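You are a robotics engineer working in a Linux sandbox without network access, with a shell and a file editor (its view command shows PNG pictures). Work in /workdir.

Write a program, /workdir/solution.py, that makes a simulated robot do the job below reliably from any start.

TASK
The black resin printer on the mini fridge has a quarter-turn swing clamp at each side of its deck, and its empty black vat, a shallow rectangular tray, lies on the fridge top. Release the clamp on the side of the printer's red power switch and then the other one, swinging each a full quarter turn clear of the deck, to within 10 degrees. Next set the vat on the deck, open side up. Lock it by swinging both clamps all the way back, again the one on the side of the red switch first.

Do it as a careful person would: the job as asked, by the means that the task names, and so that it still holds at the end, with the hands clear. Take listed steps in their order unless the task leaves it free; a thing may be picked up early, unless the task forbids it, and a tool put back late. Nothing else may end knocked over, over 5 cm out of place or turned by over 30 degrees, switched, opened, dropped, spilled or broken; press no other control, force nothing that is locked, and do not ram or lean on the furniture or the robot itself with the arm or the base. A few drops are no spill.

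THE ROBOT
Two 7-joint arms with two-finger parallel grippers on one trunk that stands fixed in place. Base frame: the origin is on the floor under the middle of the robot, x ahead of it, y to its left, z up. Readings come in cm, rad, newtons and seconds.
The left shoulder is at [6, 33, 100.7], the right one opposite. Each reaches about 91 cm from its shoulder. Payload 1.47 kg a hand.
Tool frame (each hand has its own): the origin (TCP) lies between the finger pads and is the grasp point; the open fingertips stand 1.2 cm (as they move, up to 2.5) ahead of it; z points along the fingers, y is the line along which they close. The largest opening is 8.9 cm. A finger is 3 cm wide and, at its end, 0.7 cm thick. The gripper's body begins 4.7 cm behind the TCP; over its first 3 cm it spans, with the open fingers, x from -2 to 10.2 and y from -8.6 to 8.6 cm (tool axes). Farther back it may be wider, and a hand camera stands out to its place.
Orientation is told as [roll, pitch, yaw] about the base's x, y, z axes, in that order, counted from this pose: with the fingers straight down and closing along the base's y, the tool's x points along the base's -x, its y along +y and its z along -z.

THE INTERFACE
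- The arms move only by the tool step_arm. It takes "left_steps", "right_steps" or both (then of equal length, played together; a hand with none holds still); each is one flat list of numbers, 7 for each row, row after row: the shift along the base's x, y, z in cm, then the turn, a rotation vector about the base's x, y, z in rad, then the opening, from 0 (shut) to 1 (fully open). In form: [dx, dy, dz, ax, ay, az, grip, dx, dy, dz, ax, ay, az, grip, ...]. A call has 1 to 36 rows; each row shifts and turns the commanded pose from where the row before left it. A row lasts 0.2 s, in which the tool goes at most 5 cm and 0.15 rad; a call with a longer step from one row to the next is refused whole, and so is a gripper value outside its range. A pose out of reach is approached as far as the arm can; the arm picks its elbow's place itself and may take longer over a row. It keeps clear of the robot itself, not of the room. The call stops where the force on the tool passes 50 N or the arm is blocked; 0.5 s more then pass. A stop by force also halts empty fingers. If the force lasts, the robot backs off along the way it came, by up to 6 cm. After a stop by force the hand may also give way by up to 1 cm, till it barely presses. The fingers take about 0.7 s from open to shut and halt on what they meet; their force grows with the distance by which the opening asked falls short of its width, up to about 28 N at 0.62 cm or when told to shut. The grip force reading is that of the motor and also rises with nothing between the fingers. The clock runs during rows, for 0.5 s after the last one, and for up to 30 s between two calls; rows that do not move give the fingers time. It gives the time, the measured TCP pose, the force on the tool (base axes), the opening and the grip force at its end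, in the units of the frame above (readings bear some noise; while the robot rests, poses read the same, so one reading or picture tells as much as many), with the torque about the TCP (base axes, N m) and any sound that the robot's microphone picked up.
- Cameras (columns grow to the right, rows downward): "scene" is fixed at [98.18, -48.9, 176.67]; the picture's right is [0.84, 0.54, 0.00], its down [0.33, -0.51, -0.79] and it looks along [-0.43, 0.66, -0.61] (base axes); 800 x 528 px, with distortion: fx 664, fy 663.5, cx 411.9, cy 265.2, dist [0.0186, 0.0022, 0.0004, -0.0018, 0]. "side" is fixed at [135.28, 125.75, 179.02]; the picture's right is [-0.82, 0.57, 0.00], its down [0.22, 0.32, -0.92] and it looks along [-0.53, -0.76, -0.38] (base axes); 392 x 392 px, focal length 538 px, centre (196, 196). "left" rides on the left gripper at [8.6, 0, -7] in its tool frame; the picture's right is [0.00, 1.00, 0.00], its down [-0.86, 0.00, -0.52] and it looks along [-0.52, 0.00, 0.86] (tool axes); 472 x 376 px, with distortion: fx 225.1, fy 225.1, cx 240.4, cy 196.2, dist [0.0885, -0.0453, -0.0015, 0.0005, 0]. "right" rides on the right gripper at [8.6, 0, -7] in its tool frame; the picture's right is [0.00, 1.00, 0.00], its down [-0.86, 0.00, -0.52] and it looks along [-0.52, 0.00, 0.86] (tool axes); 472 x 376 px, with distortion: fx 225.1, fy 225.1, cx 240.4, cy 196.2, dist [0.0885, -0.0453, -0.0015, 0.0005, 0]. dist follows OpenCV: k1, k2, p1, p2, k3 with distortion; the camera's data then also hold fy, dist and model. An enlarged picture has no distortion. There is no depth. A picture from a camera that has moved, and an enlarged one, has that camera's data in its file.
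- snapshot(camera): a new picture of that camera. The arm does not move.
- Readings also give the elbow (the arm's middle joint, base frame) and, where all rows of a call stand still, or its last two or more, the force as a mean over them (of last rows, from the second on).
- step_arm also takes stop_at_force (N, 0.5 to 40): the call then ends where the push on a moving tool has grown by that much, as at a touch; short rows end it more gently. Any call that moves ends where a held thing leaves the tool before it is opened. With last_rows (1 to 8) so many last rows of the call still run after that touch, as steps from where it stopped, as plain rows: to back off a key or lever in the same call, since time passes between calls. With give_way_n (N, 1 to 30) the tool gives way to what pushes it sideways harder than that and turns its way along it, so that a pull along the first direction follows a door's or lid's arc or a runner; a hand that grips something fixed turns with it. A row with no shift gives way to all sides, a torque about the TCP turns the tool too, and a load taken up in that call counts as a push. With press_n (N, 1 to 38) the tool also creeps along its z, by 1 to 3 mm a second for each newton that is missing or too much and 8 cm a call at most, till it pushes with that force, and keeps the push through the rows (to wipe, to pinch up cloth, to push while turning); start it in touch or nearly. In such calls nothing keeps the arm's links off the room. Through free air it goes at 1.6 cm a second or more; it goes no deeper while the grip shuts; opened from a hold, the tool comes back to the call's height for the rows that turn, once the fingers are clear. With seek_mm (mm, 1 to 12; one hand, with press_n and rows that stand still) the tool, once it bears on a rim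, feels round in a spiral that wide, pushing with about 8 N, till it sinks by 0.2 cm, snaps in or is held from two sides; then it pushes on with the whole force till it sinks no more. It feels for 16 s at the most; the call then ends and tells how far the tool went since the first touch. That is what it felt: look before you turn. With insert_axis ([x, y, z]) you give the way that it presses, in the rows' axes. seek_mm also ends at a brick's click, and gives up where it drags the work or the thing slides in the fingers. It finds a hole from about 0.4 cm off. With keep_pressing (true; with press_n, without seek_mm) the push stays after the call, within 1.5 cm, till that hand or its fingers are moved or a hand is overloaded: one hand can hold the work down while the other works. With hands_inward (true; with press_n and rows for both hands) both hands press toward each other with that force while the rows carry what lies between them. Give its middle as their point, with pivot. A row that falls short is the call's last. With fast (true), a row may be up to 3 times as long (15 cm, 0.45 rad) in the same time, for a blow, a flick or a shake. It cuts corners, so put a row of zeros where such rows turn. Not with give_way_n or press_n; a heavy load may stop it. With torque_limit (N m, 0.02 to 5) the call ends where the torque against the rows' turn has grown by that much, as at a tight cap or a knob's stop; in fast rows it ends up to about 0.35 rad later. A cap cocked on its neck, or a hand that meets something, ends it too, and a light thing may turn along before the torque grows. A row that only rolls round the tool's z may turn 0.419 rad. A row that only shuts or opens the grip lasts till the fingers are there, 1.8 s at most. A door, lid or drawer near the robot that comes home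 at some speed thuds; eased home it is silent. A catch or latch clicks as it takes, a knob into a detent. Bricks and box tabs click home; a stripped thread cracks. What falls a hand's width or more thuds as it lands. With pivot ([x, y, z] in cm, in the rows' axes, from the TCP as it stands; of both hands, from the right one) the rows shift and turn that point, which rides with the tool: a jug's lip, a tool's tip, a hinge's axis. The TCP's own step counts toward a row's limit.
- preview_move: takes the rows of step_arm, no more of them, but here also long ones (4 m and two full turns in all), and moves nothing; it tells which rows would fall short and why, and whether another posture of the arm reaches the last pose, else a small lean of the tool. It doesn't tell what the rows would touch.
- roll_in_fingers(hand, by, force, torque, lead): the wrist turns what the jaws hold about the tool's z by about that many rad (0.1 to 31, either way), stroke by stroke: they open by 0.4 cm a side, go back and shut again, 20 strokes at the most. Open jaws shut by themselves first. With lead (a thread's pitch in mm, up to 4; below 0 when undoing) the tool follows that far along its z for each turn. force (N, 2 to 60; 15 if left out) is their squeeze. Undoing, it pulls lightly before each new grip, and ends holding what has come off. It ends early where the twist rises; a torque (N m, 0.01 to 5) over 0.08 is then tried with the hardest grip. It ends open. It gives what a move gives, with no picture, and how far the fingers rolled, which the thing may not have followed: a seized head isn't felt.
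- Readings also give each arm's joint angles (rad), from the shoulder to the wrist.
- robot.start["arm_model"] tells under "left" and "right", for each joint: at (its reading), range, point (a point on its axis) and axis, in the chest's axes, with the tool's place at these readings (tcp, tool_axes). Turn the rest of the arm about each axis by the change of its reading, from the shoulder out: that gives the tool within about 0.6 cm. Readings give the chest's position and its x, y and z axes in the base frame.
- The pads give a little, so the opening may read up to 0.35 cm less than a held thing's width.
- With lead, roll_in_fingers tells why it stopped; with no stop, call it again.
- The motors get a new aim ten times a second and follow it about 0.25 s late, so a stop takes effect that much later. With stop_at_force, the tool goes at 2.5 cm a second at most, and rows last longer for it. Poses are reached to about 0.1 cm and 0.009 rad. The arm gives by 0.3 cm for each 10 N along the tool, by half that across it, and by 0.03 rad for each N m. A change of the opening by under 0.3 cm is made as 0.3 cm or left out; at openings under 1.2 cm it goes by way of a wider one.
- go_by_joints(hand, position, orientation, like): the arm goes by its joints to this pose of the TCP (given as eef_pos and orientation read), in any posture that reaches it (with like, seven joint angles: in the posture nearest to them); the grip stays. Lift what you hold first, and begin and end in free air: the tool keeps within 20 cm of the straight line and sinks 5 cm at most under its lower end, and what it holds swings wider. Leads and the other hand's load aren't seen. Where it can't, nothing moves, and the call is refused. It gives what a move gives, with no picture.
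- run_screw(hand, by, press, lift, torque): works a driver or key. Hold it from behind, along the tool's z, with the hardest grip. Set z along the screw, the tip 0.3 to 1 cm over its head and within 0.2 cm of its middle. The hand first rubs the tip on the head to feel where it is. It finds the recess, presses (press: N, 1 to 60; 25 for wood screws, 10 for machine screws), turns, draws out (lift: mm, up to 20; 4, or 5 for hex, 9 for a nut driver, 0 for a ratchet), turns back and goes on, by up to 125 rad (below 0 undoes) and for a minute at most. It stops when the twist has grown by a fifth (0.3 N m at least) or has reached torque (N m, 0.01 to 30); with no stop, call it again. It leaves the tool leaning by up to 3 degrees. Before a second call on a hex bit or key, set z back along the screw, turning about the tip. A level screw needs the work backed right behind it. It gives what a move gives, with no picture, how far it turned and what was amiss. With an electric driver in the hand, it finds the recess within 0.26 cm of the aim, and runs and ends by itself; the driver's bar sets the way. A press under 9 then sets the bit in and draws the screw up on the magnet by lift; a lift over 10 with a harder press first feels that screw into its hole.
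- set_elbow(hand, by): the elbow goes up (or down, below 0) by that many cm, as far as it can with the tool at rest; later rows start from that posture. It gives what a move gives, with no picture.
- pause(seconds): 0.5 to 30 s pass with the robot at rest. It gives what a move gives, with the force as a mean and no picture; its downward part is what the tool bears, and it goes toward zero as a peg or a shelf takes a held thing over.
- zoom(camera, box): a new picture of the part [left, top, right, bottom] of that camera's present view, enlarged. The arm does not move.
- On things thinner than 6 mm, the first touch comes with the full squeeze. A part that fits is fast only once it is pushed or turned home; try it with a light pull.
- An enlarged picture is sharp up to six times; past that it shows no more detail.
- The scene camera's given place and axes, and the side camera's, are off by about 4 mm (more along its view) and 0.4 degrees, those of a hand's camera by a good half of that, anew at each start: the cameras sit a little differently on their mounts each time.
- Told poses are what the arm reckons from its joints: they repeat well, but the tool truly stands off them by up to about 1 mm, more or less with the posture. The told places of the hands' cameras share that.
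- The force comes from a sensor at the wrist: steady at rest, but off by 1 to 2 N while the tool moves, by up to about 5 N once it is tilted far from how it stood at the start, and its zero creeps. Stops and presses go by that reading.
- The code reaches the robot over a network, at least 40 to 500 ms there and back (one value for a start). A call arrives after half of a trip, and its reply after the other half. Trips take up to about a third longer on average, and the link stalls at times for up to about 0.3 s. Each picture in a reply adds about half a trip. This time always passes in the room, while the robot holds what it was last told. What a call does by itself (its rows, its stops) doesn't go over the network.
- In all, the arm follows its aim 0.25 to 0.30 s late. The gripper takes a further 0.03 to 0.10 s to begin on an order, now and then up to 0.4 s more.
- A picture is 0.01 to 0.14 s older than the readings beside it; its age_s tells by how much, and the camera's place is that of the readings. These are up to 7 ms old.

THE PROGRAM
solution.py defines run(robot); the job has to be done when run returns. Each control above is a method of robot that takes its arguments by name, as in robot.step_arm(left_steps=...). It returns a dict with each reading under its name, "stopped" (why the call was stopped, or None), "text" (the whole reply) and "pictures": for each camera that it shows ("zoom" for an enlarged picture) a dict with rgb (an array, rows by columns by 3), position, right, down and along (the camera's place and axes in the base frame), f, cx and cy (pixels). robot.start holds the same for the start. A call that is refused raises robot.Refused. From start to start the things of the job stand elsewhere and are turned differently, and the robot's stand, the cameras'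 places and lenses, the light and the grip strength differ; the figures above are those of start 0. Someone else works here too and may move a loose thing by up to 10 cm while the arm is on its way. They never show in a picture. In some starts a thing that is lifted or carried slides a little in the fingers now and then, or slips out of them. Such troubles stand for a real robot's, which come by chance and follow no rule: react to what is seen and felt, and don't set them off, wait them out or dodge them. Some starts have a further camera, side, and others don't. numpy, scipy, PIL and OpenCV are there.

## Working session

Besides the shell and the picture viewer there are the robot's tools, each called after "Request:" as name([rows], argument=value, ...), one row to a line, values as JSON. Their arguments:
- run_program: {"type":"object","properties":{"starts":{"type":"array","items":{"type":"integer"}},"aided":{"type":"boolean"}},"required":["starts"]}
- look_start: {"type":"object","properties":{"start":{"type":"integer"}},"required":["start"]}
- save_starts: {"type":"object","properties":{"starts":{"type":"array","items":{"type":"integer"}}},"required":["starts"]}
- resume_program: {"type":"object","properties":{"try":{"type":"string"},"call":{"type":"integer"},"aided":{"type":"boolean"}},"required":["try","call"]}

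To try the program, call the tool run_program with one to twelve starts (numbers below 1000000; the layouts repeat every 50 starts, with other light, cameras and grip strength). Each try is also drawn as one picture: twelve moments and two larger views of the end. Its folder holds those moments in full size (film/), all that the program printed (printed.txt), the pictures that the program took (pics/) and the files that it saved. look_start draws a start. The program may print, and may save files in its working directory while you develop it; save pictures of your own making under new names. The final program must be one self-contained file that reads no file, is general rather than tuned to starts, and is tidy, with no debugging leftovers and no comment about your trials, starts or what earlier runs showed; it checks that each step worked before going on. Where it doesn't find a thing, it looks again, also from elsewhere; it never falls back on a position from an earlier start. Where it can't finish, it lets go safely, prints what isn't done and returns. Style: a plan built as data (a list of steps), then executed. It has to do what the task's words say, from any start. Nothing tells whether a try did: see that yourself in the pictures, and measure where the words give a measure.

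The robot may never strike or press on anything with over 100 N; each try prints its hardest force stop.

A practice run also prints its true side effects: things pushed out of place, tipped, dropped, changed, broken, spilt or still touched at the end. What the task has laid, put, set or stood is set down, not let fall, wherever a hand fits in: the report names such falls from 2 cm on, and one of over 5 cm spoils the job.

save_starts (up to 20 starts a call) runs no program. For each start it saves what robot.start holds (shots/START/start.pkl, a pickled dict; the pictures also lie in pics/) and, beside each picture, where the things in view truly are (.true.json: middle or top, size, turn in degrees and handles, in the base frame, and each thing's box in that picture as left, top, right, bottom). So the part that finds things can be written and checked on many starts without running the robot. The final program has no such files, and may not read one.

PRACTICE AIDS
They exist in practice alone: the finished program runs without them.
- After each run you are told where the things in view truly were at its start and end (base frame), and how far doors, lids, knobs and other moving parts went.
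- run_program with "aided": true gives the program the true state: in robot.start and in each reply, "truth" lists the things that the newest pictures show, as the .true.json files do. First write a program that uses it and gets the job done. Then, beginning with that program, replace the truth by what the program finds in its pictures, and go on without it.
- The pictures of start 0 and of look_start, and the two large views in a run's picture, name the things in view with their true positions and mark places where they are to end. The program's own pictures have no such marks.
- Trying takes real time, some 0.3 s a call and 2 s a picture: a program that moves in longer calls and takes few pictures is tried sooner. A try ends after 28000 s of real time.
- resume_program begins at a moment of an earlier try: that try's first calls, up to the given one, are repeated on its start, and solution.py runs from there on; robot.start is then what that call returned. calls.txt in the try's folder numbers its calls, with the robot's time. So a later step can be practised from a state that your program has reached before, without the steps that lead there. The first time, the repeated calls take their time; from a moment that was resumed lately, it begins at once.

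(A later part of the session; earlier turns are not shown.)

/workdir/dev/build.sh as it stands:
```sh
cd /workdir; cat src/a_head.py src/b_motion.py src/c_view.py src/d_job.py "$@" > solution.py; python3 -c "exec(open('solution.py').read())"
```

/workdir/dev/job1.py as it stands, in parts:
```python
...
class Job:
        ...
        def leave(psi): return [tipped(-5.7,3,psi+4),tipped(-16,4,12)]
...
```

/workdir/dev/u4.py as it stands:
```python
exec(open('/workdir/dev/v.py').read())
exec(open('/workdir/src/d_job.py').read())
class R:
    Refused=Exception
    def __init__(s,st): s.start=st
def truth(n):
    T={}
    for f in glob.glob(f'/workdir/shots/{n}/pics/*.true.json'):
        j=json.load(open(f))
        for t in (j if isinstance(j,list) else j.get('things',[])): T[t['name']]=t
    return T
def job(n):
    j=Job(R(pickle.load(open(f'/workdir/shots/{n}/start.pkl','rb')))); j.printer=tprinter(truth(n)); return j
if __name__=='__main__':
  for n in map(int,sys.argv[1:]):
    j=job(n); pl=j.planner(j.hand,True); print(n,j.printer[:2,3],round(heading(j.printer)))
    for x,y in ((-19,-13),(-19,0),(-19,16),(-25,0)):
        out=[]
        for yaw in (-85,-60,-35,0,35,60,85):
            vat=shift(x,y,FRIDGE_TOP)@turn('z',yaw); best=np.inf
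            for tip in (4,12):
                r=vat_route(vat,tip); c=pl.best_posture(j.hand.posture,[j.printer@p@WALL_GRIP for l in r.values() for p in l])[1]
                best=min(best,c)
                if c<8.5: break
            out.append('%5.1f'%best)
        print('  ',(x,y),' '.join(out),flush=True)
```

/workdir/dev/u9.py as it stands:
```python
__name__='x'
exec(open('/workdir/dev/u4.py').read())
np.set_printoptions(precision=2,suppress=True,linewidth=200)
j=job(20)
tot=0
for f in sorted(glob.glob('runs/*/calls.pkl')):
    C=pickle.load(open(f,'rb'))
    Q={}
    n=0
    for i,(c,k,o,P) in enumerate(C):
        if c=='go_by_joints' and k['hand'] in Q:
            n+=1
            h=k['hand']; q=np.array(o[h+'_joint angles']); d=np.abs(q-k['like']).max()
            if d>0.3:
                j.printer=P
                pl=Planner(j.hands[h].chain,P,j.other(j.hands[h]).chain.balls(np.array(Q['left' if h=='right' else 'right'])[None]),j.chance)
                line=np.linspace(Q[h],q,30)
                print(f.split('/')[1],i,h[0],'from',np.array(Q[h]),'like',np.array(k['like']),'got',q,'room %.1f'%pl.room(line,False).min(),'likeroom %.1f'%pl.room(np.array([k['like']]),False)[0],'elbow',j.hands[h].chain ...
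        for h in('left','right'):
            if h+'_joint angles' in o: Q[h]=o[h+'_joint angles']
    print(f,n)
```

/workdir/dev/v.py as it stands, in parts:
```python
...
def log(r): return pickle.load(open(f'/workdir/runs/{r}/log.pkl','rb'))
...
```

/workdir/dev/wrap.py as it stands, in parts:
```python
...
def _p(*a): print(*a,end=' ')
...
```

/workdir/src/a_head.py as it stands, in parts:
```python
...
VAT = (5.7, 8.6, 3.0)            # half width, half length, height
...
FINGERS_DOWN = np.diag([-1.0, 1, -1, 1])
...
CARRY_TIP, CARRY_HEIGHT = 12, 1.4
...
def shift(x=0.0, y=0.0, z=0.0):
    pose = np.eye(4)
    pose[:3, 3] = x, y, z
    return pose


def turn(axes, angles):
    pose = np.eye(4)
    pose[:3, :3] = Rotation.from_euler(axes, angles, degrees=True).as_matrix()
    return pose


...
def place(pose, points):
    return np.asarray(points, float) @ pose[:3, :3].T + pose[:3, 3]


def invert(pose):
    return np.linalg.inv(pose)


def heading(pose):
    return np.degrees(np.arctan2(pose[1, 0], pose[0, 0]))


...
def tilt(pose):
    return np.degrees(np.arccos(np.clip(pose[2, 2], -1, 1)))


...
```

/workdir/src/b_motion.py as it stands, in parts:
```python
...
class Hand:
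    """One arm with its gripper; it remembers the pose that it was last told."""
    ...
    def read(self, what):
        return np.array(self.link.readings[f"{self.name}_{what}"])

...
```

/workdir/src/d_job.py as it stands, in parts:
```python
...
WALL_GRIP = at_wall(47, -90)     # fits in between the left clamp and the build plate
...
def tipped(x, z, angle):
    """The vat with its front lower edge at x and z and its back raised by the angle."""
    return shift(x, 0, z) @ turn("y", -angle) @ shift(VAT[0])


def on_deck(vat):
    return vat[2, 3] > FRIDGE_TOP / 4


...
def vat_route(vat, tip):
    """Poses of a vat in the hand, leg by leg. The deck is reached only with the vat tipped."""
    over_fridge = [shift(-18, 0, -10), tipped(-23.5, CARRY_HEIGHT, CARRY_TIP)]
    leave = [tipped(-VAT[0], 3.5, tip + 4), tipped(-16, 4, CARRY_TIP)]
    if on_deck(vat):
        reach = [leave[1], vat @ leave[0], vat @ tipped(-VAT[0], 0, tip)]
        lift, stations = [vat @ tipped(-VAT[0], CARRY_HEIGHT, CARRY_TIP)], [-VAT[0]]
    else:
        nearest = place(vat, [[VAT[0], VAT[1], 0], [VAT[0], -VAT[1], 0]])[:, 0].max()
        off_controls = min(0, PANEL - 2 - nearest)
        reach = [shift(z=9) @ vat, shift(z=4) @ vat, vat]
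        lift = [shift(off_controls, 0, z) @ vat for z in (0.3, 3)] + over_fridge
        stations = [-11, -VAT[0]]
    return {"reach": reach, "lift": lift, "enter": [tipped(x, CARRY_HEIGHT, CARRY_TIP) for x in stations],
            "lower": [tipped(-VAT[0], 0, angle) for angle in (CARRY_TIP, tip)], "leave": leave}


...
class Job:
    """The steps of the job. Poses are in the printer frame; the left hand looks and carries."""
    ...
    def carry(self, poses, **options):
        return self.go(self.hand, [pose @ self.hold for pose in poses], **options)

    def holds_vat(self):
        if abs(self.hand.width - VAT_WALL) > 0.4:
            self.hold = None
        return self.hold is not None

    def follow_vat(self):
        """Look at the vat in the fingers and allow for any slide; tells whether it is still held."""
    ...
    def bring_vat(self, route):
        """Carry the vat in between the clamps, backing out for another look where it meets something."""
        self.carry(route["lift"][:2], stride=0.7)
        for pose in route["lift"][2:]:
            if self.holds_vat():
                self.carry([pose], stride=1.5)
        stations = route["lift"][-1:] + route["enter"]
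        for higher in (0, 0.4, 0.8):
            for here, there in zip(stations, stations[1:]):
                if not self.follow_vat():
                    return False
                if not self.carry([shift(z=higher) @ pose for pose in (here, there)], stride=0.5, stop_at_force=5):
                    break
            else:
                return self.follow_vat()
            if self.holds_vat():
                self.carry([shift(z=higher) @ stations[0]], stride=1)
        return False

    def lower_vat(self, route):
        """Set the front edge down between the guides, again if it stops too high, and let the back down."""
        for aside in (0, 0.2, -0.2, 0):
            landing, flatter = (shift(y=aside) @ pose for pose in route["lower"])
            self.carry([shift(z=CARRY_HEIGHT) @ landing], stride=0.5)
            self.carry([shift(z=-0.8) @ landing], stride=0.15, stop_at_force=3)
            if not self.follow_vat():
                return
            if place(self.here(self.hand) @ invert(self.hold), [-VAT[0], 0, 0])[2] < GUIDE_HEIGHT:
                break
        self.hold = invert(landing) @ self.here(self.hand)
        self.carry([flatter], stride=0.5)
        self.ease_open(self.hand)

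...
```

```bash
cd /workdir && cat > dev/u12.py <<'EOF'
exec(open('/workdir/dev/v.py').read()); exec(open('/workdir/src/d_job.py').read())
r=sys.argv[1]
C=pickle.load(open(f'runs/{r}/calls.pkl','rb'))
for i,(c,k,o,P) in enumerate(C):
    if int(sys.argv[2])<=i<=int(sys.argv[3]) and c=='step_arm':
        T=invert(P)@shift(*o['left_eef_pos'])@turn('xyz',np.degrees(o['left_orientation']))@FINGERS_DOWN
        V=T@invert(WALL_GRIP)
        print(i,k,'edge',place(V,[-VAT[0],0,0]),'tilt %.0f'%tilt(V),'F',np.array(o['left_wrist_force'])@P[:3,:3],'M',np.array(o['left_ft_torque'])@P[:3,:3],o['left_gripper_width'],(o['stopped'] or '')[-40:])
for e in log(r):
    if e['tag'] in('follow_vat','take_vat') and 'resin vat' in e['truth']:
        V=e['truth']['resin vat']; D=e['truth']['resin printer deck']
        print(e['tag'],'vat in true deck',(np.array(V['centre'])-D['top'])@e['printer'][:3,:3],V['yaw'],V['tilt'],D['yaw'],'%.1f'%heading(e['printer']), None if e['hold'] is None else place(invert(e['printer'])@e['tool']@invert(e['hold']),[0,0,1.5]))
EOF
python3 dev/u12.py 035_start72 90 205; sed -i "s#runs/\*/calls.pkl#runs/035*/calls.pkl#" dev/u9.py; python3 dev/u9.py
```

```text
98 {} edge [-28.66  10.93   2.32] tilt 12 F [-1.71  0.15 -0.4 ] M [-0.06 -0.16  0.15] 8.88 
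112 {} edge [-24.75  -0.52 -12.62] tilt 0 F [-1.51  0.24  0.6 ] M [ 0.03 -0.17  0.17] 4.16 
114 {'stop_at_force': 5} edge [-24.8   -0.5  -16.62] tilt 0 F [-1.59  0.44  0.9 ] M [ 0.04 -0.18  0.18] 4.16 
115 {} edge [-24.81  -0.5  -16.61] tilt 0 F [-1.63  0.87  0.9 ] M [-0.12 -0.17  0.21] 0.8 
116 {} edge [-24.86  -0.47 -13.63] tilt 0 F [-1.71  0.15 -1.7 ] M [ 0.08 -0.07  0.2 ] 0.8 
117 {} edge [-23.7    0.01  -9.98] tilt 0 F [-1.76  0.72 -1.9 ] M [-0.02 -0.05  0.2 ] 0.8 
118 {} edge [-23.49  -0.03   1.44] tilt 12 F [-1.88  0.42 -1.9 ] M [ 0.02 -0.04  0.21] 0.8 
120 {'stop_at_force': 5} edge [-11.64  -0.1    1.47] tilt 12 F [-2.29  1.17 -2.1 ] M [ 0.   -0.03  0.25] 0.8 row's line, as far along as the tool got
121 {} edge [-23.6   -0.09   1.33] tilt 12 F [-2.01  0.27 -1.6 ] M [ 0.07 -0.04  0.22] 0.8 
123 {'stop_at_force': 5} edge [-11.76  -0.25   1.66] tilt 12 F [-2.31  0.53 -1.6 ] M [ 0.02 -0.03  0.18] 0.8 row's line, as far along as the tool got
124 {} edge [-23.59   0.09   1.83] tilt 12 F [-1.69 -0.13 -1.9 ] M [ 0.07 -0.02  0.19] 0.8 
126 {'stop_at_force': 5} edge [-11.6   -0.06   2.26] tilt 12 F [-2.51  1.22 -1.7 ] M [ 0.02 -0.04  0.22] 0.8 row's line, as far along as the tool got
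127 {} edge [-23.51   0.08   2.07] tilt 12 F [-1.54  0.66 -2.1 ] M [-0.03 -0.    0.15] 0.8 
128 {} edge [-23.5    0.04   1.8 ] tilt 12 F [-1.67  0.51 -1.6 ] M [ 0.03 -0.01  0.18] 0.8 
129 {} edge [-23.73   0.16 -13.75] tilt 0 F [-2.01  0.27 -1.7 ] M [ 0.06 -0.08  0.22] 0.8 
130 {'stop_at_force': 3} edge [-23.64   0.08 -16.58] tilt 0 F [-1.64  0.09 -0.8 ] M [-0.01 -0.15  0.18] 0.8 row's line, as far along as the tool got
131 {} edge [-23.65   0.08 -16.58] tilt 0 F [-1.65  0.23  1.  ] M [ 0.08 -0.17  0.18] 1.24 
132 {} edge [-23.77   0.07 -16.55] tilt 0 F [-1.56  0.02  1.1 ] M [ 0.11 -0.16  0.17] 1.64 
133 {} edge [-23.77   0.07 -16.55] tilt 0 F [-1.7   0.01  1.2 ] M [ 0.13 -0.17  0.19] 2.36 
134 {} edge [-23.69   0.09  -7.17] tilt 0 F [-1.95  0.49  0.8 ] M [ 0.03 -0.2   0.21] 2.36 
142 {} edge [-28.7   10.97   2.34] tilt 12 F [-1.71  0.15  0.5 ] M [ 0.03 -0.08  0.16] 8.88 
155 {} edge [-23.7   -0.2  -12.63] tilt 0 F [-1.88  0.42  1.2 ] M [ 0.07 -0.19  0.2 ] 4.16 
157 {'stop_at_force': 5} edge [-23.67  -0.29 -16.64] tilt 0 F [-1.45  0.46  1.3 ] M [ 0.08 -0.16  0.16] 4.16 
158 {} edge [-23.68  -0.29 -16.64] tilt 0 F [-1.14  0.98  1.6 ] M [-0.18 -0.11  0.14] 0.8 
159 {} edge [-23.73  -0.3  -13.67] tilt 0 F [-1.59  0.44 -1.8 ] M [ 0.01 -0.03  0.17] 0.8 
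160 {} edge [-23.74  -0.02 -10.04] tilt 0 F [-1.36  0.11 -1.2 ] M [ 0.11 -0.01  0.15] 0.8 
161 {} edge [-23.54  -0.06   1.45] tilt 12 F [-1.81  0.5  -1.7 ] M [ 0.01 -0.02  0.18] 0.8 
163 {'stop_at_force': 5} edge [-10.93  -0.24   1.4 ] tilt 12 F [-1.37  0.25 -1.4 ] M [0.07 0.03 0.13] 0.8 
165 {'stop_at_force': 5} edge [-5.64 -0.24  1.37] tilt 12 F [-1.61  0.59 -1.8 ] M [-0.01 -0.01  0.17] 0.8 
167 {} edge [-5.64 -0.24  1.38] tilt 12 F [-1.61  0.59 -1.8 ] M [-0.01 -0.01  0.16] 0.8 
168 {'stop_at_force': 3} edge [-5.67 -0.24  0.27] tilt 12 F [-1.64  1.01 -1.2 ] M [ 0.04 -0.02  0.2 ] 0.8 row's line, as far along as the tool got
170 {} edge [-5.6  -0.21  0.32] tilt 4 F [-1.45  1.38 -0.7 ] M [-0.01 -0.04  0.22] 0.8 
171 {} edge [-5.61 -0.19  0.32] tilt 4 F [-1.74  0.43  0.8 ] M [ 0.03 -0.17  0.19] 1.24 
172 {} edge [-5.61 -0.19  0.32] tilt 4 F [-1.66  0.37  0.8 ] M [ 0.04 -0.17  0.18] 1.64 
173 {} edge [-5.61 -0.19  0.32] tilt 4 F [-1.74  0.43  0.8 ] M [ 0.02 -0.16  0.19] 2.36 
174 {} edge [-16.    -0.06   3.98] tilt 12 F [-1.7   0.93  0.9 ] M [-0.02 -0.15  0.16] 2.36 
179 {} edge [-3.92 13.06 10.84] tilt 22 F [-2.19 -0.1   0.7 ] M [ 0.08 -0.09  0.29] 8.88 
187 {} edge [-6.38  0.07  3.59] tilt 7 F [-8.99  4.41 -4.2 ] M [-0.74 -0.82  0.74] 4.2 
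189 {'stop_at_force': 5} edge [-5.91  0.22  0.35] tilt 3 F [-1.58  0.3   1.  ] M [ 0.06 -0.16  0.16] 4.2 
190 {} edge [-5.86  0.23  0.41] tilt 3 F [0.89 0.42 1.4 ] M [-0.02 -0.07  0.14] 0.8 
191 {} edge [-5.89  0.24  1.73] tilt 10 F [-1.67  0.51 -1.6 ] M [ 0.02 -0.02  0.17] 0.8 
193 {'stop_at_force': 5} edge [-5.85  0.04  1.91] tilt 12 F [-1.72  0.29 -1.6 ] M [ 0.05 -0.    0.18] 0.8 
195 {} edge [-5.85  0.05  1.92] tilt 12 F [-1.66  0.37 -1.6 ] M [ 0.04 -0.    0.17] 0.8 
196 {'stop_at_force': 3} edge [-5.88  0.09  0.51] tilt 12 F [-1.74  0.43 -0.5 ] M [ 0.17 -0.02  0.21] 0.8 row's line, as far along as the tool got
198 {} edge [-5.75  0.1   0.55] tilt 4 F [-1.87  1.2  -0.8 ] M [ 0.   -0.04  0.2 ] 0.8 
199 {} edge [-5.77  0.1   0.55] tilt 4 F [-1.55 -0.12  0.6 ] M [ 0.05 -0.15  0.17] 1.24 
200 {} edge [-5.77  0.1   0.55] tilt 4 F [-1.48 -0.18  0.5 ] M [ 0.05 -0.15  0.17] 1.64 
201 {} edge [-5.77  0.1   0.55] tilt 4 F [-1.69 -0.13  0.6 ] M [ 0.06 -0.17  0.18] 2.36 
202 {} edge [-15.96   0.02   3.98] tilt 12 F [-1.74  0.43  0.8 ] M [ 0.03 -0.16  0.19] 2.36 
take_vat vat in true deck [-19.13  -2.04 -15.1 ] -61.0 0 -49.0 40.6 None
follow_vat vat in true deck [-18.12  -0.41   4.1 ] -49.0 12 -49.0 40.6 [-18.22  -0.04   4.08]
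follow_vat vat in true deck [-18.19  -0.48   3.9 ] -49.0 12 -49.0 40.6 [-18.34  -0.1    3.98]
follow_vat vat in true deck [-18.2   -0.34   4.4 ] -50.0 11 -49.0 40.6 [-18.32   0.08   4.48]
take_vat vat in true deck [-17.78  -0.31 -15.1 ] -49.0 0 -49.0 40.6 None
follow_vat vat in true deck [-18.22  -0.06   4.1 ] -49.0 12 -49.0 40.6 [-18.28  -0.05   4.1 ]
follow_vat vat in true deck [-5.59 -0.22  4.  ] -49.0 12 -49.0 40.6 [-5.67 -0.22  4.05]
follow_vat vat in true deck [-0.34 -0.24  4.  ] -49.0 12 -49.0 40.6 [-0.38 -0.23  4.03]
follow_vat vat in true deck [-0.34 -0.24  2.9 ] -49.0 12 -49.0 40.6 [-0.41 -0.22  2.93]
take_vat vat in true deck [ 0.08 -0.07  1.5 ] -50.0 0 -49.0 40.6 None
follow_vat vat in true deck [-0.35 -0.1   3.7 ] -50.0 9 -49.0 40.6 [-0.54  0.2   4.2 ]
follow_vat vat in true deck [-0.48 -0.25  4.1 ] -50.0 11 -49.0 40.6 [-0.48  0.06  4.04]
follow_vat vat in true deck [-0.41 -0.17  2.7 ] -50.0 11 -49.0 40.6 [-0.5   0.1   2.64]
runs/035_start28/calls.pkl 56
runs/035_start3/calls.pkl 71
runs/035_start55/calls.pkl 67
runs/035_start60/calls.pkl 68
runs/035_start66/calls.pkl 61
runs/035_start67/calls.pkl 99
035_start72 54 r from [ 0.7   0.02 -0.04  0.78  0.15  2.03 -2.34] like [ 0.34  0.04  0.35  0.94  0.29  1.54 -2.19] got [ 0.69  0.04 -0.03  0.94  0.31  1.54 -2.2 ] room 15.1 likeroom 15.4 elbow [ 11. -29. 130.]
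035_start72 88 r from [ 0.39  0.13  0.35  0.94  0.06  2.05 -2.16] like [ 0.72  0.01 -0.06  0.63  0.    2.51 -2.48] got [ 0.33  0.01  0.32  0.63  0.    2.5  -2.49] room 14.8 likeroom 15.0 elbow [ 10. -30. 130.]
035_start72 149 l from [ 1.51 -0.13 -0.74  2.08 -0.92  0.26  0.72] like [ 1.17  0.03 -0.33  1.95 -0.87  0.31  0.67] got [ 1.52  0.03 -0.69  1.96 -0.86  0.3   0.66] room 7.4 likeroom 7.3 elbow [ 10.  28. 130.]
runs/035_start72/calls.pkl 113
runs/035_start73/calls.pkl 63
```

```bash
cd /workdir && python3 - <<'EOF'
p='/workdir/src/d_job.py'; s=open(p).read()
old=s[s.index("        for higher in (0, 0.4, 0.8):"):s.index("    def lower_vat")]
new='''        for aside, higher in ((0, 0), (0.3, 0.3), (-0.3, 0.3), (0, 0.8)):
            way = [shift(0, aside, higher) @ pose for pose in route["lift"][-1:] + route["enter"]]
            for leg in zip(way, way[1:]):
                if not self.follow_vat():
                    return False
                if not self.carry(leg, stride=0.5, stop_at_force=5):
                    break
            else:
                self.hold = shift(y=aside) @ self.hold
                return self.follow_vat()
            if self.holds_vat():
                self.carry(way[:1], stride=1)
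        return False

'''
s=s.replace(old,new).replace('''        stations = route["lift"][-1:] + route["enter"]\n''','')
s=s.replace("backing out for another look where it meets something.","backing out to try a little aside where it meets something.")
s=s.replace("reach = [leave[1], vat @ leave[0], vat @ tipped(-VAT[0], 0, tip)]","reach = [leave[1], vat @ tipped(-VAT[0], 3.5, CARRY_TIP + 2), vat @ tipped(-VAT[0], 0, tip)]")
open(p,'w').write(s)
EOF
cat dev/fault.py dev/short.py; sed -n '/def bring_vat/,/def lower_vat/p' src/d_job.py
```

```text
# ---- injected errors, development only
FAULTS={(69,2):'stale',(62,10):'y',(72,0):'front',(65,10):'back',(76,3):'open',(71,5):'shuntL',(67,4):'shuntR',(76,0):'putback',(79,-1):'stop'}
F=[None]
def once(*names):
    if F[0] is None:
        t=TT['resin printer deck']['top']; F[0]=next((v for k,v in FAULTS.items() if abs(k[0]-t[0])<0.7 and abs(k[1]-t[1])<0.7),'')
    if F[0] in names:
        f,F[0]=F[0],''; _p('FAULT',f); return f
_find=Job.find_vat
def find_vat(s,**k):
    v=_find(s,**k)
    return shift(0,6)@v@turn('z',10) if once('stale') else v
Job.find_vat=find_vat
_lower=Job.lower_vat
def lower_vat(s,route):
    global GUIDE_HEIGHT
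    f=once('y','front','back','stop')
    if f=='stop': raise Unfinished('test')
    if f:
        GUIDE_HEIGHT=9; route=dict(route,lower=[shift(*{'y':(0,0.42),'front':(-0.9,0),'back':(0.8,0)}[f])@p for p in route['lower']])
    _lower(s,route); GUIDE_HEIGHT=0.5
Job.lower_vat=lower_vat
_bring=Job.bring_vat
def bring_vat(s,route):
    f=once('open','putback')
    if f=='open':
        _bring(s,dict(route,enter=route['enter'][:1])); s.hand.grip(2.5); s.hand.grip(0); return s.follow_vat()
    return _bring(s,route) and not f
Job.bring_vat=bring_vat
_move=Job.move_vat
def move_vat(s,vat,c):
    f=once('shuntL','shuntR')
    if not f: return _move(s,vat,c)
    b=s.begin; s.begin=lambda o:b(o[2:] if f=='shuntL' else o[12:]); s.shunt_vat(vat); del s.begin
    return False
Job.move_vat=move_vat
def move_vat(s,*a): raise Unfinished('enough')
Job.move_vat=move_vat
Job.let_go=lambda s:None
    def bring_vat(self, route):
        """Carry the vat in between the clamps, backing out to try a little aside where it meets something."""
        self.carry(route["lift"][:2], stride=0.7)
        for pose in route["lift"][2:]:
            if self.holds_vat():
                self.carry([pose], stride=1.5)
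        for aside, higher in ((0, 0), (0.3, 0.3), (-0.3, 0.3), (0, 0.8)):
            way = [shift(0, aside, higher) @ pose for pose in route["lift"][-1:] + route["enter"]]
            for leg in zip(way, way[1:]):
                if not self.follow_vat():
                    return False
                if not self.carry(leg, stride=0.5, stop_at_force=5):
                    break
            else:
                self.hold = shift(y=aside) @ self.hold
                return self.follow_vat()
            if self.holds_vat():
                self.carry(way[:1], stride=1)
        return False

    def lower_vat(self, route):
```

```bash
cd /workdir && cat > dev/fault2.py <<'EOF'

# ---- injected errors, development only
N=[0,0]
_find=Job.find_vat
def find_vat(s,**k):
    v=_find(s,**k)
    if not on_deck(v) and not N[0]:
        N[0]=1; d=0.42 if int(TT['resin printer deck']['top'][0])%2 else -0.42; _p('FAULT',d); return v@shift(y=d)
    if on_deck(v) and not N[1]:
        N[1]=1; _p('FAULT roll'); return shift(0,0.3,0.2)@v@turn('x',2.2)
    return v
Job.find_vat=find_vat
_move=Hand.move
def move(s,*a,**k):
    r=_move(s,*a,**k); F=np.linalg.norm(s.read('wrist_force'))
    if F>6 and J[0].tag in('take_vat',''): _p('F%.0f'%F)
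    return r
Hand.move=move
EOF
sh dev/build.sh dev/wrap.py dev/fault2.py
```

```text
(no output)
```

Request:
run_program(starts=[122,74,78,62], aided=true)

```text
start 122: the program ran to its end; ended at 454 s after 252 calls; force stops 0; side effects: none; picture: runs/036_start122/film.png
truly, at the start (base frame, cm): left vat clamp middle [65.7, 7.0, 110.8], turned to 0.0 degrees (shut 0.0, open 90.0); right vat clamp middle [78.0, -7.3, 110.8], turned to 0.0 degrees (shut 0.0, open 90.0); resin vat middle [58.6, -14.2, 91.5], turned -61.0 degrees; resin printer deck top [71.8, -0.2, 106.6], turned -49.0 degrees
truly, at the end (base frame, cm): left vat clamp middle [65.7, 7.0, 110.8], turned to 0.0 degrees (shut 0.0, open 90.0); right vat clamp middle [78.0, -7.3, 110.8], turned to 0.0 degrees (shut 0.0, open 90.0); resin vat middle [72.0, -0.2, 108.1], turned -49.0 degrees; resin printer deck top [71.8, -0.2, 106.6], turned -49.0 degrees; resin printer print key middle [68.0, -10.0, 101.0], slid to -0.0 (shut 0.0, open 0.3); resin printer tank clean key middle [68.0, -10.0, 94.0], slid to -0.0 (shut 0.0, open 0.3); resin printer build plate middle [73.2, 1.0, 126.9], slid to 0.27 (shut 0.0, open 17.6); resin printer plate knob middle [72.0, 0.0, 131.4], turned to 0.0 degrees (shut 0.0, open 120.0); resin printer middle [73.5, 1.3, 111.2], turned -49.0 degrees; tree figure middle [89.9, -34.8, 118.6], turned -33.0 degrees; resin printer power switch middle [60.8, -1.7, 94.1], turned to -12.0 degrees (shut -12.0, open 12.0); spider figure middle [82.8, -43.4, 116.2], turned -50.0 degrees; wolf figure middle [86.7, -29.6, 140.7], turned -79.0 degrees; tower figure middle [95.4, -41.2, 118.4], turned -38.0 degrees; spider figure middle [93.8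, -39.3, 140.2], turned -39.0 degrees
truly, parts that move: left vat clamp turns from 0 (shut) to 90 (open) degrees: 0 at the start, 0 to 90 on the way, 0 at the end; right vat clamp turns from 0 (shut) to 90 (open) degrees: 0 at the start, 0 to 90 on the way, 0 at the end; resin printer power switch turns from -12 (shut) to 12 (open) degrees: -12 at the start, -12 to -12 on the way, -12 at the end; resin printer print key slides from 0 (shut) to 3 (open) mm: -0 at the start, -0 to -0 on the way, -0 at the end; resin printer home key slides from 0 (shut) to 3 (open) mm: -0 at the start, -0 to -0 on the way, -0 at the end; resin printer tank clean key slides from 0 (shut) to 3 (open) mm: -0 at the start, -0 to -0 on the way, -0 at the end; resin printer build plate slides from 0 (shut) to 176 (open) mm: 0.9 at the start, 0.9 to 2.7 on the way, 2.7 at the end; resin printer plate knob turns from 0 (shut) to 120 (open) degrees: 0 at the start, 0 to 0 on the way, 0 at the end
P -0.1,0.02 cam 0,0.3,-0.1 
S1 ('l', 5, 62) w2.40 90 w1.36 feel True 90 
S-1 ('r', -32, 7) w2.35 78 90 w1.36 feel True 90 
fridge -19.3,-2 -11 c0.51 e 0,0,0 FAULT 0.42 take True tip4 c0.56 <0,0,0 c0.31 h1.4> [changed] <0,0,0 c0.32 h1.4> <0,0,0 c0.39 h1.7> <-0.3,0,0 c0.42 h1.7> bring True [changed] <-0.3,0,0 c0.38 h0.0> 
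deck -0.2,-0.12,-0.02 y0.0 t0.4 c0.42 e 0,0.1,0 FAULT roll take True tip4 c0.47 <0,0,0 c0.43 h1.5> <0,0,0 c0.43 h1.4> bring True [changed] <0,0,0 c0.43 h0.4> 
deck -0.03,-0.31,0.25 y-0.4 t1.8 c0.42 e 0,-0.1,0 take True tip4 c0.48 <0,0,0 c0.43 h1.6> <0,0,0 c0.43 h1.4> bring True [changed] <0,0,0 c0.41 h0.0> 
deck -0.15,0.04,-0.05 y-0.0 t0.5 c0.41 e 0,0,0 
S1 ('l', 62, 5) 34 10 w2.40 home 2 w2.40 C home 0 
S-1 ('r', 7, -32) 58 23 11 w2.40 C home 0

start 74: the program ran to its end; ended at 428 s after 212 calls; force stops 0; side effects: none; picture: runs/036_start74/film.png
truly, at the start (base frame, cm): left vat clamp middle [60.3, 10.7, 110.8], turned to 0.0 degrees (shut 0.0, open 90.0); right vat clamp middle [72.9, -3.2, 110.8], turned to 0.0 degrees (shut 0.0, open 90.0); resin vat middle [54.7, -10.1, 91.5], turned -46.0 degrees; resin printer deck top [66.6, 3.8, 106.6], turned -48.0 degrees
truly, at the end (base frame, cm): left vat clamp middle [60.3, 10.7, 110.8], turned to 0.0 degrees (shut 0.0, open 90.0); right vat clamp middle [72.9, -3.2, 110.8], turned to 0.0 degrees (shut 0.0, open 90.0); resin vat middle [66.7, 3.8, 108.1], turned -48.0 degrees; resin printer deck top [66.6, 3.8, 106.6], turned -48.0 degrees; resin printer print key middle [63.1, -6.2, 101.0], slid to -0.0 (shut 0.0, open 0.3); resin printer home key middle [63.1, -6.2, 97.5], slid to -0.0 (shut 0.0, open 0.3); resin printer tank clean key middle [63.1, -6.2, 94.0], slid to -0.0 (shut 0.0, open 0.3); resin printer build plate middle [67.9, 4.9, 126.9], slid to 0.24 (shut 0.0, open 17.6); resin printer plate knob middle [66.7, 3.9, 131.4], turned to 0.0 degrees (shut 0.0, open 120.0); resin printer middle [68.2, 5.2, 111.2], turned -48.0 degrees; tree figure middle [85.7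, -30.2, 118.6], turned -31.0 degrees; resin printer power switch middle [55.6, 1.9, 94.1], turned to -12.0 degrees (shut -12.0, open 12.0); spider figure middle [78.9, -39.1, 116.2], turned -48.0 degrees; wolf figure middle [82.4, -25.1, 140.7], turned -78.0 degrees; spider figure middle [85.7, -30.2, 93.8], turned -39.0 degrees; golem figure middle [78.9, -39.1, 94.0], turned -48.0 degrees
truly, parts that move: left vat clamp turns from 0 (shut) to 90 (open) degrees: 0 at the start, 0 to 90 on the way, 0 at the end; right vat clamp turns from 0 (shut) to 90 (open) degrees: 0 at the start, 0 to 90 on the way, 0 at the end; resin printer power switch turns from -12 (shut) to 12 (open) degrees: -12 at the start, -12 to -12 on the way, -12 at the end; resin printer build plate slides from 0 (shut) to 176 (open) mm: 0.9 at the start, 0.9 to 2.4 on the way, 2.4 at the end; resin printer plate knob turns from 0 (shut) to 120 (open) degrees: 0 at the start, 0 to 0 on the way, 0 at the end; resin printer print key slides from 0 (shut) to 3 (open) mm: -0 at the start, -0 to -0 on the way, -0 at the end; resin printer home key slides from 0 (shut) to 3 (open) mm: -0 at the start, -0 to -0 on the way, -0 at the end; resin printer tank clean key slides from 0 (shut) to 3 (open) mm: -0 at the start, -0 to -0 on the way, -0 at the end
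P -0.03,0.07 cam -0.1,-0.1,-0.3 
S1 ('l', 5, 62) w2.39 90 w1.36 feel True 90 
S-1 ('r', -32, 7) w2.37 79 90 w1.36 feel True 90 
fridge -18.1,-2.2 1 c0.43 e -0.1,0,0 FAULT -0.42 take True tip4 c0.44 <0.5,0,0 c0.39 h1.4> <0.5,0,0 c0.43 h1.4> <0.5,0,0 c0.45 h1.4> bring True [changed] <0.5,0,0 c0.44 h0.4> 
deck 0.02,-0.01,-0.02 y0.1 t0.1 c0.38 e 0,0.1,0 FAULT roll take True tip4 c0.52 <-0.5,0,0 c0.45 h1.6> <-0.5,0,0 c0.46 h1.4> bring True [changed] <-0.5,0,0 c0.43 h0.4> 
deck -0.02,0.01,-0.01 y-0.7 t0.1 c0.41 e 0,0.1,0 
S1 ('l', 62, 5) 34 8 w2.39 C home 0 
S-1 ('r', 7, -32) 58 24 1 w2.39 C home 0

start 78: the program ran to its end; ended at 410 s after 192 calls; force stops 0; side effects: none; picture: runs/036_start78/film.png
truly, at the start (base frame, cm): left vat clamp middle [78.3, 8.7, 110.8], turned to 0.0 degrees (shut 0.0, open 90.0); right vat clamp middle [78.9, -10.1, 110.8], turned to 0.0 degrees (shut 0.0, open 90.0); resin vat middle [59.1, -7.2, 91.5], turned 108.0 degrees; resin printer deck top [78.6, -0.7, 106.6], turned -88.0 degrees; spider figure middle [60.1, -41.4, 116.2], turned -89.0 degrees; wolf figure middle [60.4, -49.9, 116.7], turned -62.0 degrees; tree figure middle [71.1, -39.0, 118.6], turned -72.0 degrees; golem figure middle [60.1, -41.4, 94.0], turned -88.0 degrees; tower figure middle [71.3, -47.5, 118.4], turned -77.0 degrees; wolf figure middle [71.9, -33.0, 140.7], turned -118.0 degrees; dragon figure middle [60.4, -49.9, 94.5], turned -89.0 degrees; spider figure middle [71.3, -45.0, 140.2], turned -78.0 degrees; robot figure middle [61.0, -66.9, 117.0], turned -83.0 degrees
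truly, at the end (base frame, cm): left vat clamp middle [78.3, 8.6, 110.8], turned to 0.0 degrees (shut 0.0, open 90.0); right vat clamp middle [78.9, -10.2, 110.8], turned to 0.0 degrees (shut 0.0, open 90.0); resin vat middle [78.7, -0.8, 108.1], turned 92.0 degrees; resin printer deck top [78.6, -0.8, 106.6], turned -88.0 degrees; resin printer print key middle [69.5, -6.1, 101.0], slid to -0.0 (shut 0.0, open 0.3); resin printer home key middle [69.5, -6.1, 97.5], slid to -0.0 (shut 0.0, open 0.3); resin printer build plate middle [80.4, -0.7, 126.9], slid to 0.27 (shut 0.0, open 17.6); resin printer plate knob middle [78.8, -0.7, 131.4], turned to 0.0 degrees (shut 0.0, open 120.0); resin printer middle [80.8, -0.7, 111.2], turned -88.0 degrees; tree figure middle [71.1, -39.0, 118.6], turned -72.0 degrees; resin printer power switch middle [69.1, 4.9, 94.1], turned to -12.0 degrees (shut -12.0, open 12.0); spider figure middle [60.1, -41.4, 116.2], turned -89.0 degrees; wolf figure middle [60.4, -49.9, 116.7], turned -62.0 degrees; wolf figure middle [71.9, -33.0, 140.7], turned -118.0 degrees; spider figure middle [71.1, -39.0, 93.8], turned -80.0 degrees; golem figure middle [60.1, -41.4, 94.0], turned -88.0 degrees
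truly, parts that move: left vat clamp turns from 0 (shut) to 90 (open) degrees: 0 at the start, 0 to 90 on the way, 0 at the end; right vat clamp turns from 0 (shut) to 90 (open) degrees: 0 at the start, 0 to 90 on the way, 0 at the end; resin printer power switch turns from -12 (shut) to 12 (open) degrees: -12 at the start, -12 to -12 on the way, -12 at the end; resin printer plate knob turns from 0 (shut) to 120 (open) degrees: 0 at the start, 0 to 0 on the way, 0 at the end; resin printer build plate slides from 0 (shut) to 176 (open) mm: 0.9 at the start, 0.9 to 2.7 on the way, 2.7 at the end; resin printer print key slides from 0 (shut) to 3 (open) mm: -0 at the start, -0 to -0 on the way, -0 at the end; resin printer home key slides from 0 (shut) to 3 (open) mm: -0 at the start, -0 to -0 on the way, -0 at the end; resin printer tank clean key slides from 0 (shut) to 3 (open) mm: -0 at the start, -0 to -0 on the way, -0 at the end
P -0.01,0.01 cam 0,0.2,-0.3 
S1 ('l', 5, 62) w2.40 F7 90 w1.36 feel True 90 
S-1 ('l', -32, 7) w2.36 78 F6 90 w1.36 feel True 89 
fridge -19.8,-5.8 16 c0.44 e 0,0,0 FAULT -0.42 take True tip12 c0.43 <0.4,0,0 c0.44 h1.4> <0.4,0,0 c0.43 h1.4> <0.4,0,0 c0.41 h1.4> bring True [changed] <0.4,0,0 c0.43 h0.0> F6 
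deck -0.12,0.01,-0.12 y0.0 t0.9 c0.49 e 0,0.1,0.1 FAULT roll take True tip8 c0.45 <0,0,0 c0.44 h1.4> <0,0,0 c0.44 h1.4> bring True [changed] <0,0,0 c0.44 h0.2> 
deck -0.11,-0.1,-0.11 y0.1 t0.7 c0.49 e 0,0,0.1 
S1 ('l', 62, 5) 35 2 F6 w2.40 C home 0 
S-1 ('l', 7, -32) 58 24 C 0 w2.40 home 0

start 62: the program ran to its end; ended at 326 s after 178 calls; force stops 0; side effects: none; picture: runs/036_start62/film.png
truly, at the start (base frame, cm): left vat clamp middle [67.2, 21.4, 110.8], turned to 0.0 degrees (shut 0.0, open 90.0); right vat clamp middle [69.2, 2.7, 110.8], turned to 0.0 degrees (shut 0.0, open 90.0); resin vat middle [50.1, 3.1, 91.5], turned -104.0 degrees; resin printer deck top [68.2, 12.0, 106.6], turned -84.0 degrees; spider figure middle [52.7, -29.9, 116.2], turned -84.0 degrees; wolf figure middle [53.6, -38.3, 116.7], turned -58.0 degrees; wolf figure middle [54.5, -46.8, 116.7], turned -98.0 degrees; tree figure middle [63.4, -26.7, 118.6], turned -68.0 degrees; golem figure middle [52.7, -29.9, 94.0], turned -84.0 degrees; spider figure middle [64.1, -32.7, 140.2], turned -74.0 degrees; dragon figure middle [53.6, -38.3, 94.5], turned -84.0 degrees; wolf figure middle [63.8, -20.6, 140.7], turned -114.0 degrees; dragon figure middle [54.5, -46.8, 94.5], turned -84.0 degrees; robot figure middle [56.3, -63.7, 117.0], turned -58.0 degrees; spider figure middle [63.4, -26.7, 93.8], turned -75.0 degrees; wolf figure middle [64.3, -35.2, 94.6], turned -83.0 degrees
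truly, at the end (base frame, cm): left vat clamp middle [67.2, 21.4, 110.8], turned to 0.0 degrees (shut 0.0, open 90.0); right vat clamp middle [69.1, 2.7, 110.8], turned to 0.0 degrees (shut 0.0, open 90.0); resin vat middle [68.3, 11.9, 108.1], turned -84.0 degrees; resin printer deck top [68.2, 12.0, 106.6], turned -84.0 degrees; resin printer print key middle [59.4, 6.1, 101.0], slid to -0.0 (shut 0.0, open 0.3); resin printer home key middle [59.4, 6.1, 97.5], slid to -0.0 (shut 0.0, open 0.3); spider figure middle [52.7, -29.9, 116.2], turned -84.0 degrees; wolf figure middle [53.6, -38.3, 116.7], turned -58.0 degrees; resin printer tank clean key middle [59.4, 6.1, 94.0], slid to -0.0 (shut 0.0, open 0.3); resin printer build plate middle [69.9, 12.2, 126.9], slid to 0.23 (shut 0.0, open 17.6); resin printer plate knob middle [68.4, 12.0, 131.4], turned to 0.0 degrees (shut 0.0, open 120.0); wolf figure middle [54.5, -46.8, 116.7], turned -98.0 degrees; resin printer middle [70.3, 12.2, 111.2], turned -84.0 degrees; resin printer power switch middle [58.2, 17.0, 94.1], turned to -12.0 degrees (shut -12.0, open 12.0); tree figure middle [63.4, -26.7, 118.6], turned -68.0 degrees; wolf figure middle [63.8, -20.6, 140.7], turned -114.0 degrees
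truly, parts that move: left vat clamp turns from 0 (shut) to 90 (open) degrees: 0 at the start, 0 to 90 on the way, 0 at the end; right vat clamp turns from 0 (shut) to 90 (open) degrees: 0 at the start, 0 to 90 on the way, 0 at the end; resin printer plate knob turns from 0 (shut) to 120 (open) degrees: 0 at the start, 0 to 0 on the way, 0 at the end; resin printer build plate slides from 0 (shut) to 176 (open) mm: 0.9 at the start, 0.9 to 2.3 on the way, 2.3 at the end; resin printer print key slides from 0 (shut) to 3 (open) mm: -0 at the start, -0 to -0 on the way, -0 at the end; resin printer home key slides from 0 (shut) to 3 (open) mm: -0 at the start, -0 to -0 on the way, -0 at the end; resin printer power switch turns from -12 (shut) to 12 (open) degrees: -12 at the start, -12 to -12 on the way, -12 at the end; resin printer tank clean key slides from 0 (shut) to 3 (open) mm: -0 at the start, -0 to -0 on the way, -0 at the end
P -0.03,-0.07 cam 0.1,0,0.1 
S1 ('l', 5, 62) w2.41 90 w1.37 feel True 90 
S-1 ('l', -32, 7) w2.37 76 90 w1.37 feel True 90 
fridge -19,-6.9 -20 c0.47 e 0,-0.1,0 FAULT -0.42 take True tip4 c0.53 <0.4,0,0 c0.36 h1.4> <0.4,0,0 c0.35 h1.4> <0.4,0,0 c0.40 h1.4> bring True [changed] <0.4,0,0 c0.41 h0.0> 
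deck -0.03,0,-0.04 y-0.0 t0.5 c0.47 e -0.1,-0.1,0 FAULT roll [changed] take False tip4 c0.38 
deck -0.02,-0.02,-0.03 y-0.0 t0.6 c0.45 e -0.1,-0.1,0 
S1 ('l', 62, 5) 34 2 w2.41 C home 0 
S-1 ('l', 7, -32) 58 23 7 w2.37 C home 0
```

```bash
cd /workdir && sh dev/build.sh && python3 - <<'EOF'
import ast,re,collections
src=open('solution.py').read(); tree=ast.parse(src)
print('lines',src.count('\n'),'long',[i+1 for i,l in enumerate(src.split('\n')) if len(l)>120],'trailing',[i+1 for i,l in enumerate(src.split('\n')) if l!=l.rstrip()])
uses=collections.Counter()
for n in ast.walk(tree):
    if isinstance(n,ast.Name) and isinstance(n.ctx,ast.Load): uses[n.id]+=1
    if isinstance(n,ast.Attribute) and isinstance(n.ctx,ast.Load): uses[n.attr]+=1
for n in ast.walk(tree):
    if isinstance(n,(ast.FunctionDef,ast.ClassDef)) and not uses[n.name] and n.name not in('__init__','run'): print('unused def',n.name)
    if isinstance(n,ast.Attribute) and isinstance(n.ctx,ast.Store) and not uses[n.attr]: print('unused attr',n.attr)
    if isinstance(n,ast.alias) and not uses[n.asname or n.name]: print('unused import',n.name)
    if isinstance(n,ast.FunctionDef):
        loads={m.id for m in ast.walk(n) if isinstance(m,ast.Name) and isinstance(m.ctx,ast.Load)}
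        stores={m.id for m in ast.walk(n) if isinstance(m,ast.Name) and isinstance(m.ctx,ast.Store)}|{a.arg for a in n.args.args}
        if stores-loads-{'_','self'}: print(n.name,'unused',stores-loads-{'_','self'})
for n in tree.body:
    if isinstance(n,ast.Assign):
        for m in ast.walk(n.targets[0]):
            if isinstance(m,ast.Name) and not uses[m.id]: print('unused const',m.id)
print(re.findall(r'.*(?:truth|pickle|open\(|print\(|TODO|debug).*',src))
EOF
tail -30 solution.py; md5sum solution.py
```

```text
lines 1112 long [] trailing []
['    def turn_open(self, hand, side, first, last):', '                self.turn_open(hand, side, angle, first)', '            self.turn_open(hand, side, angle, front)', '                self.turn_open(hand, side, last, first)', '            self.turn_open(hand, side, angle, start)', '        self.turn_open(hand, side, angle, end)', '        self.ease_open(self.hand)', '    def ease_open(self, hand):', '        self.ease_open(self.hand)', '        self.ease_open(hand)', '            print(f"Stopped: {trouble}. Not done: {\'; \'.join(rest[0] for rest in PLAN[index:])}.")', '        print(f"Done: {title}.")']
        for hand in self.hands.values():
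            if self.printer is not None and not hand.at_home:
                hand.grip(max(hand.opening, AJAR))
                here = self.here(hand)
                self.go(hand, [shift(z=3) @ here, shift(-5, 0, 3) @ here], stride=0.5, stop_at_force=6)


SWITCH_SIDE, OTHER_SIDE = 1, -1
PLAN = [
    ("find the printer", Job.find_printer),
    ("find the red power switch", Job.find_switch),
    ("release the clamp on the switch's side", Job.release_clamp, SWITCH_SIDE),
    ("release the other clamp", Job.release_clamp, OTHER_SIDE),
    ("set the vat on the deck", Job.set_vat),
    ("lock the clamp on the switch's side", Job.lock_clamp, SWITCH_SIDE),
    ("lock the other clamp", Job.lock_clamp, OTHER_SIDE),
]


def run(robot):
    job = Job(robot)
    for index, (title, step, *arguments) in enumerate(PLAN):
        try:
            step(job, *arguments)
        except (Unfinished, robot.Refused) as trouble:
            print(f"Stopped: {trouble}. Not done: {'; '.join(rest[0] for rest in PLAN[index:])}.")
            with suppress(robot.Refused):
                job.let_go()
            return
        print(f"Done: {title}.")
ebf74fb4108d67cb0cfdc4617fd5ea5f  solution.py
```

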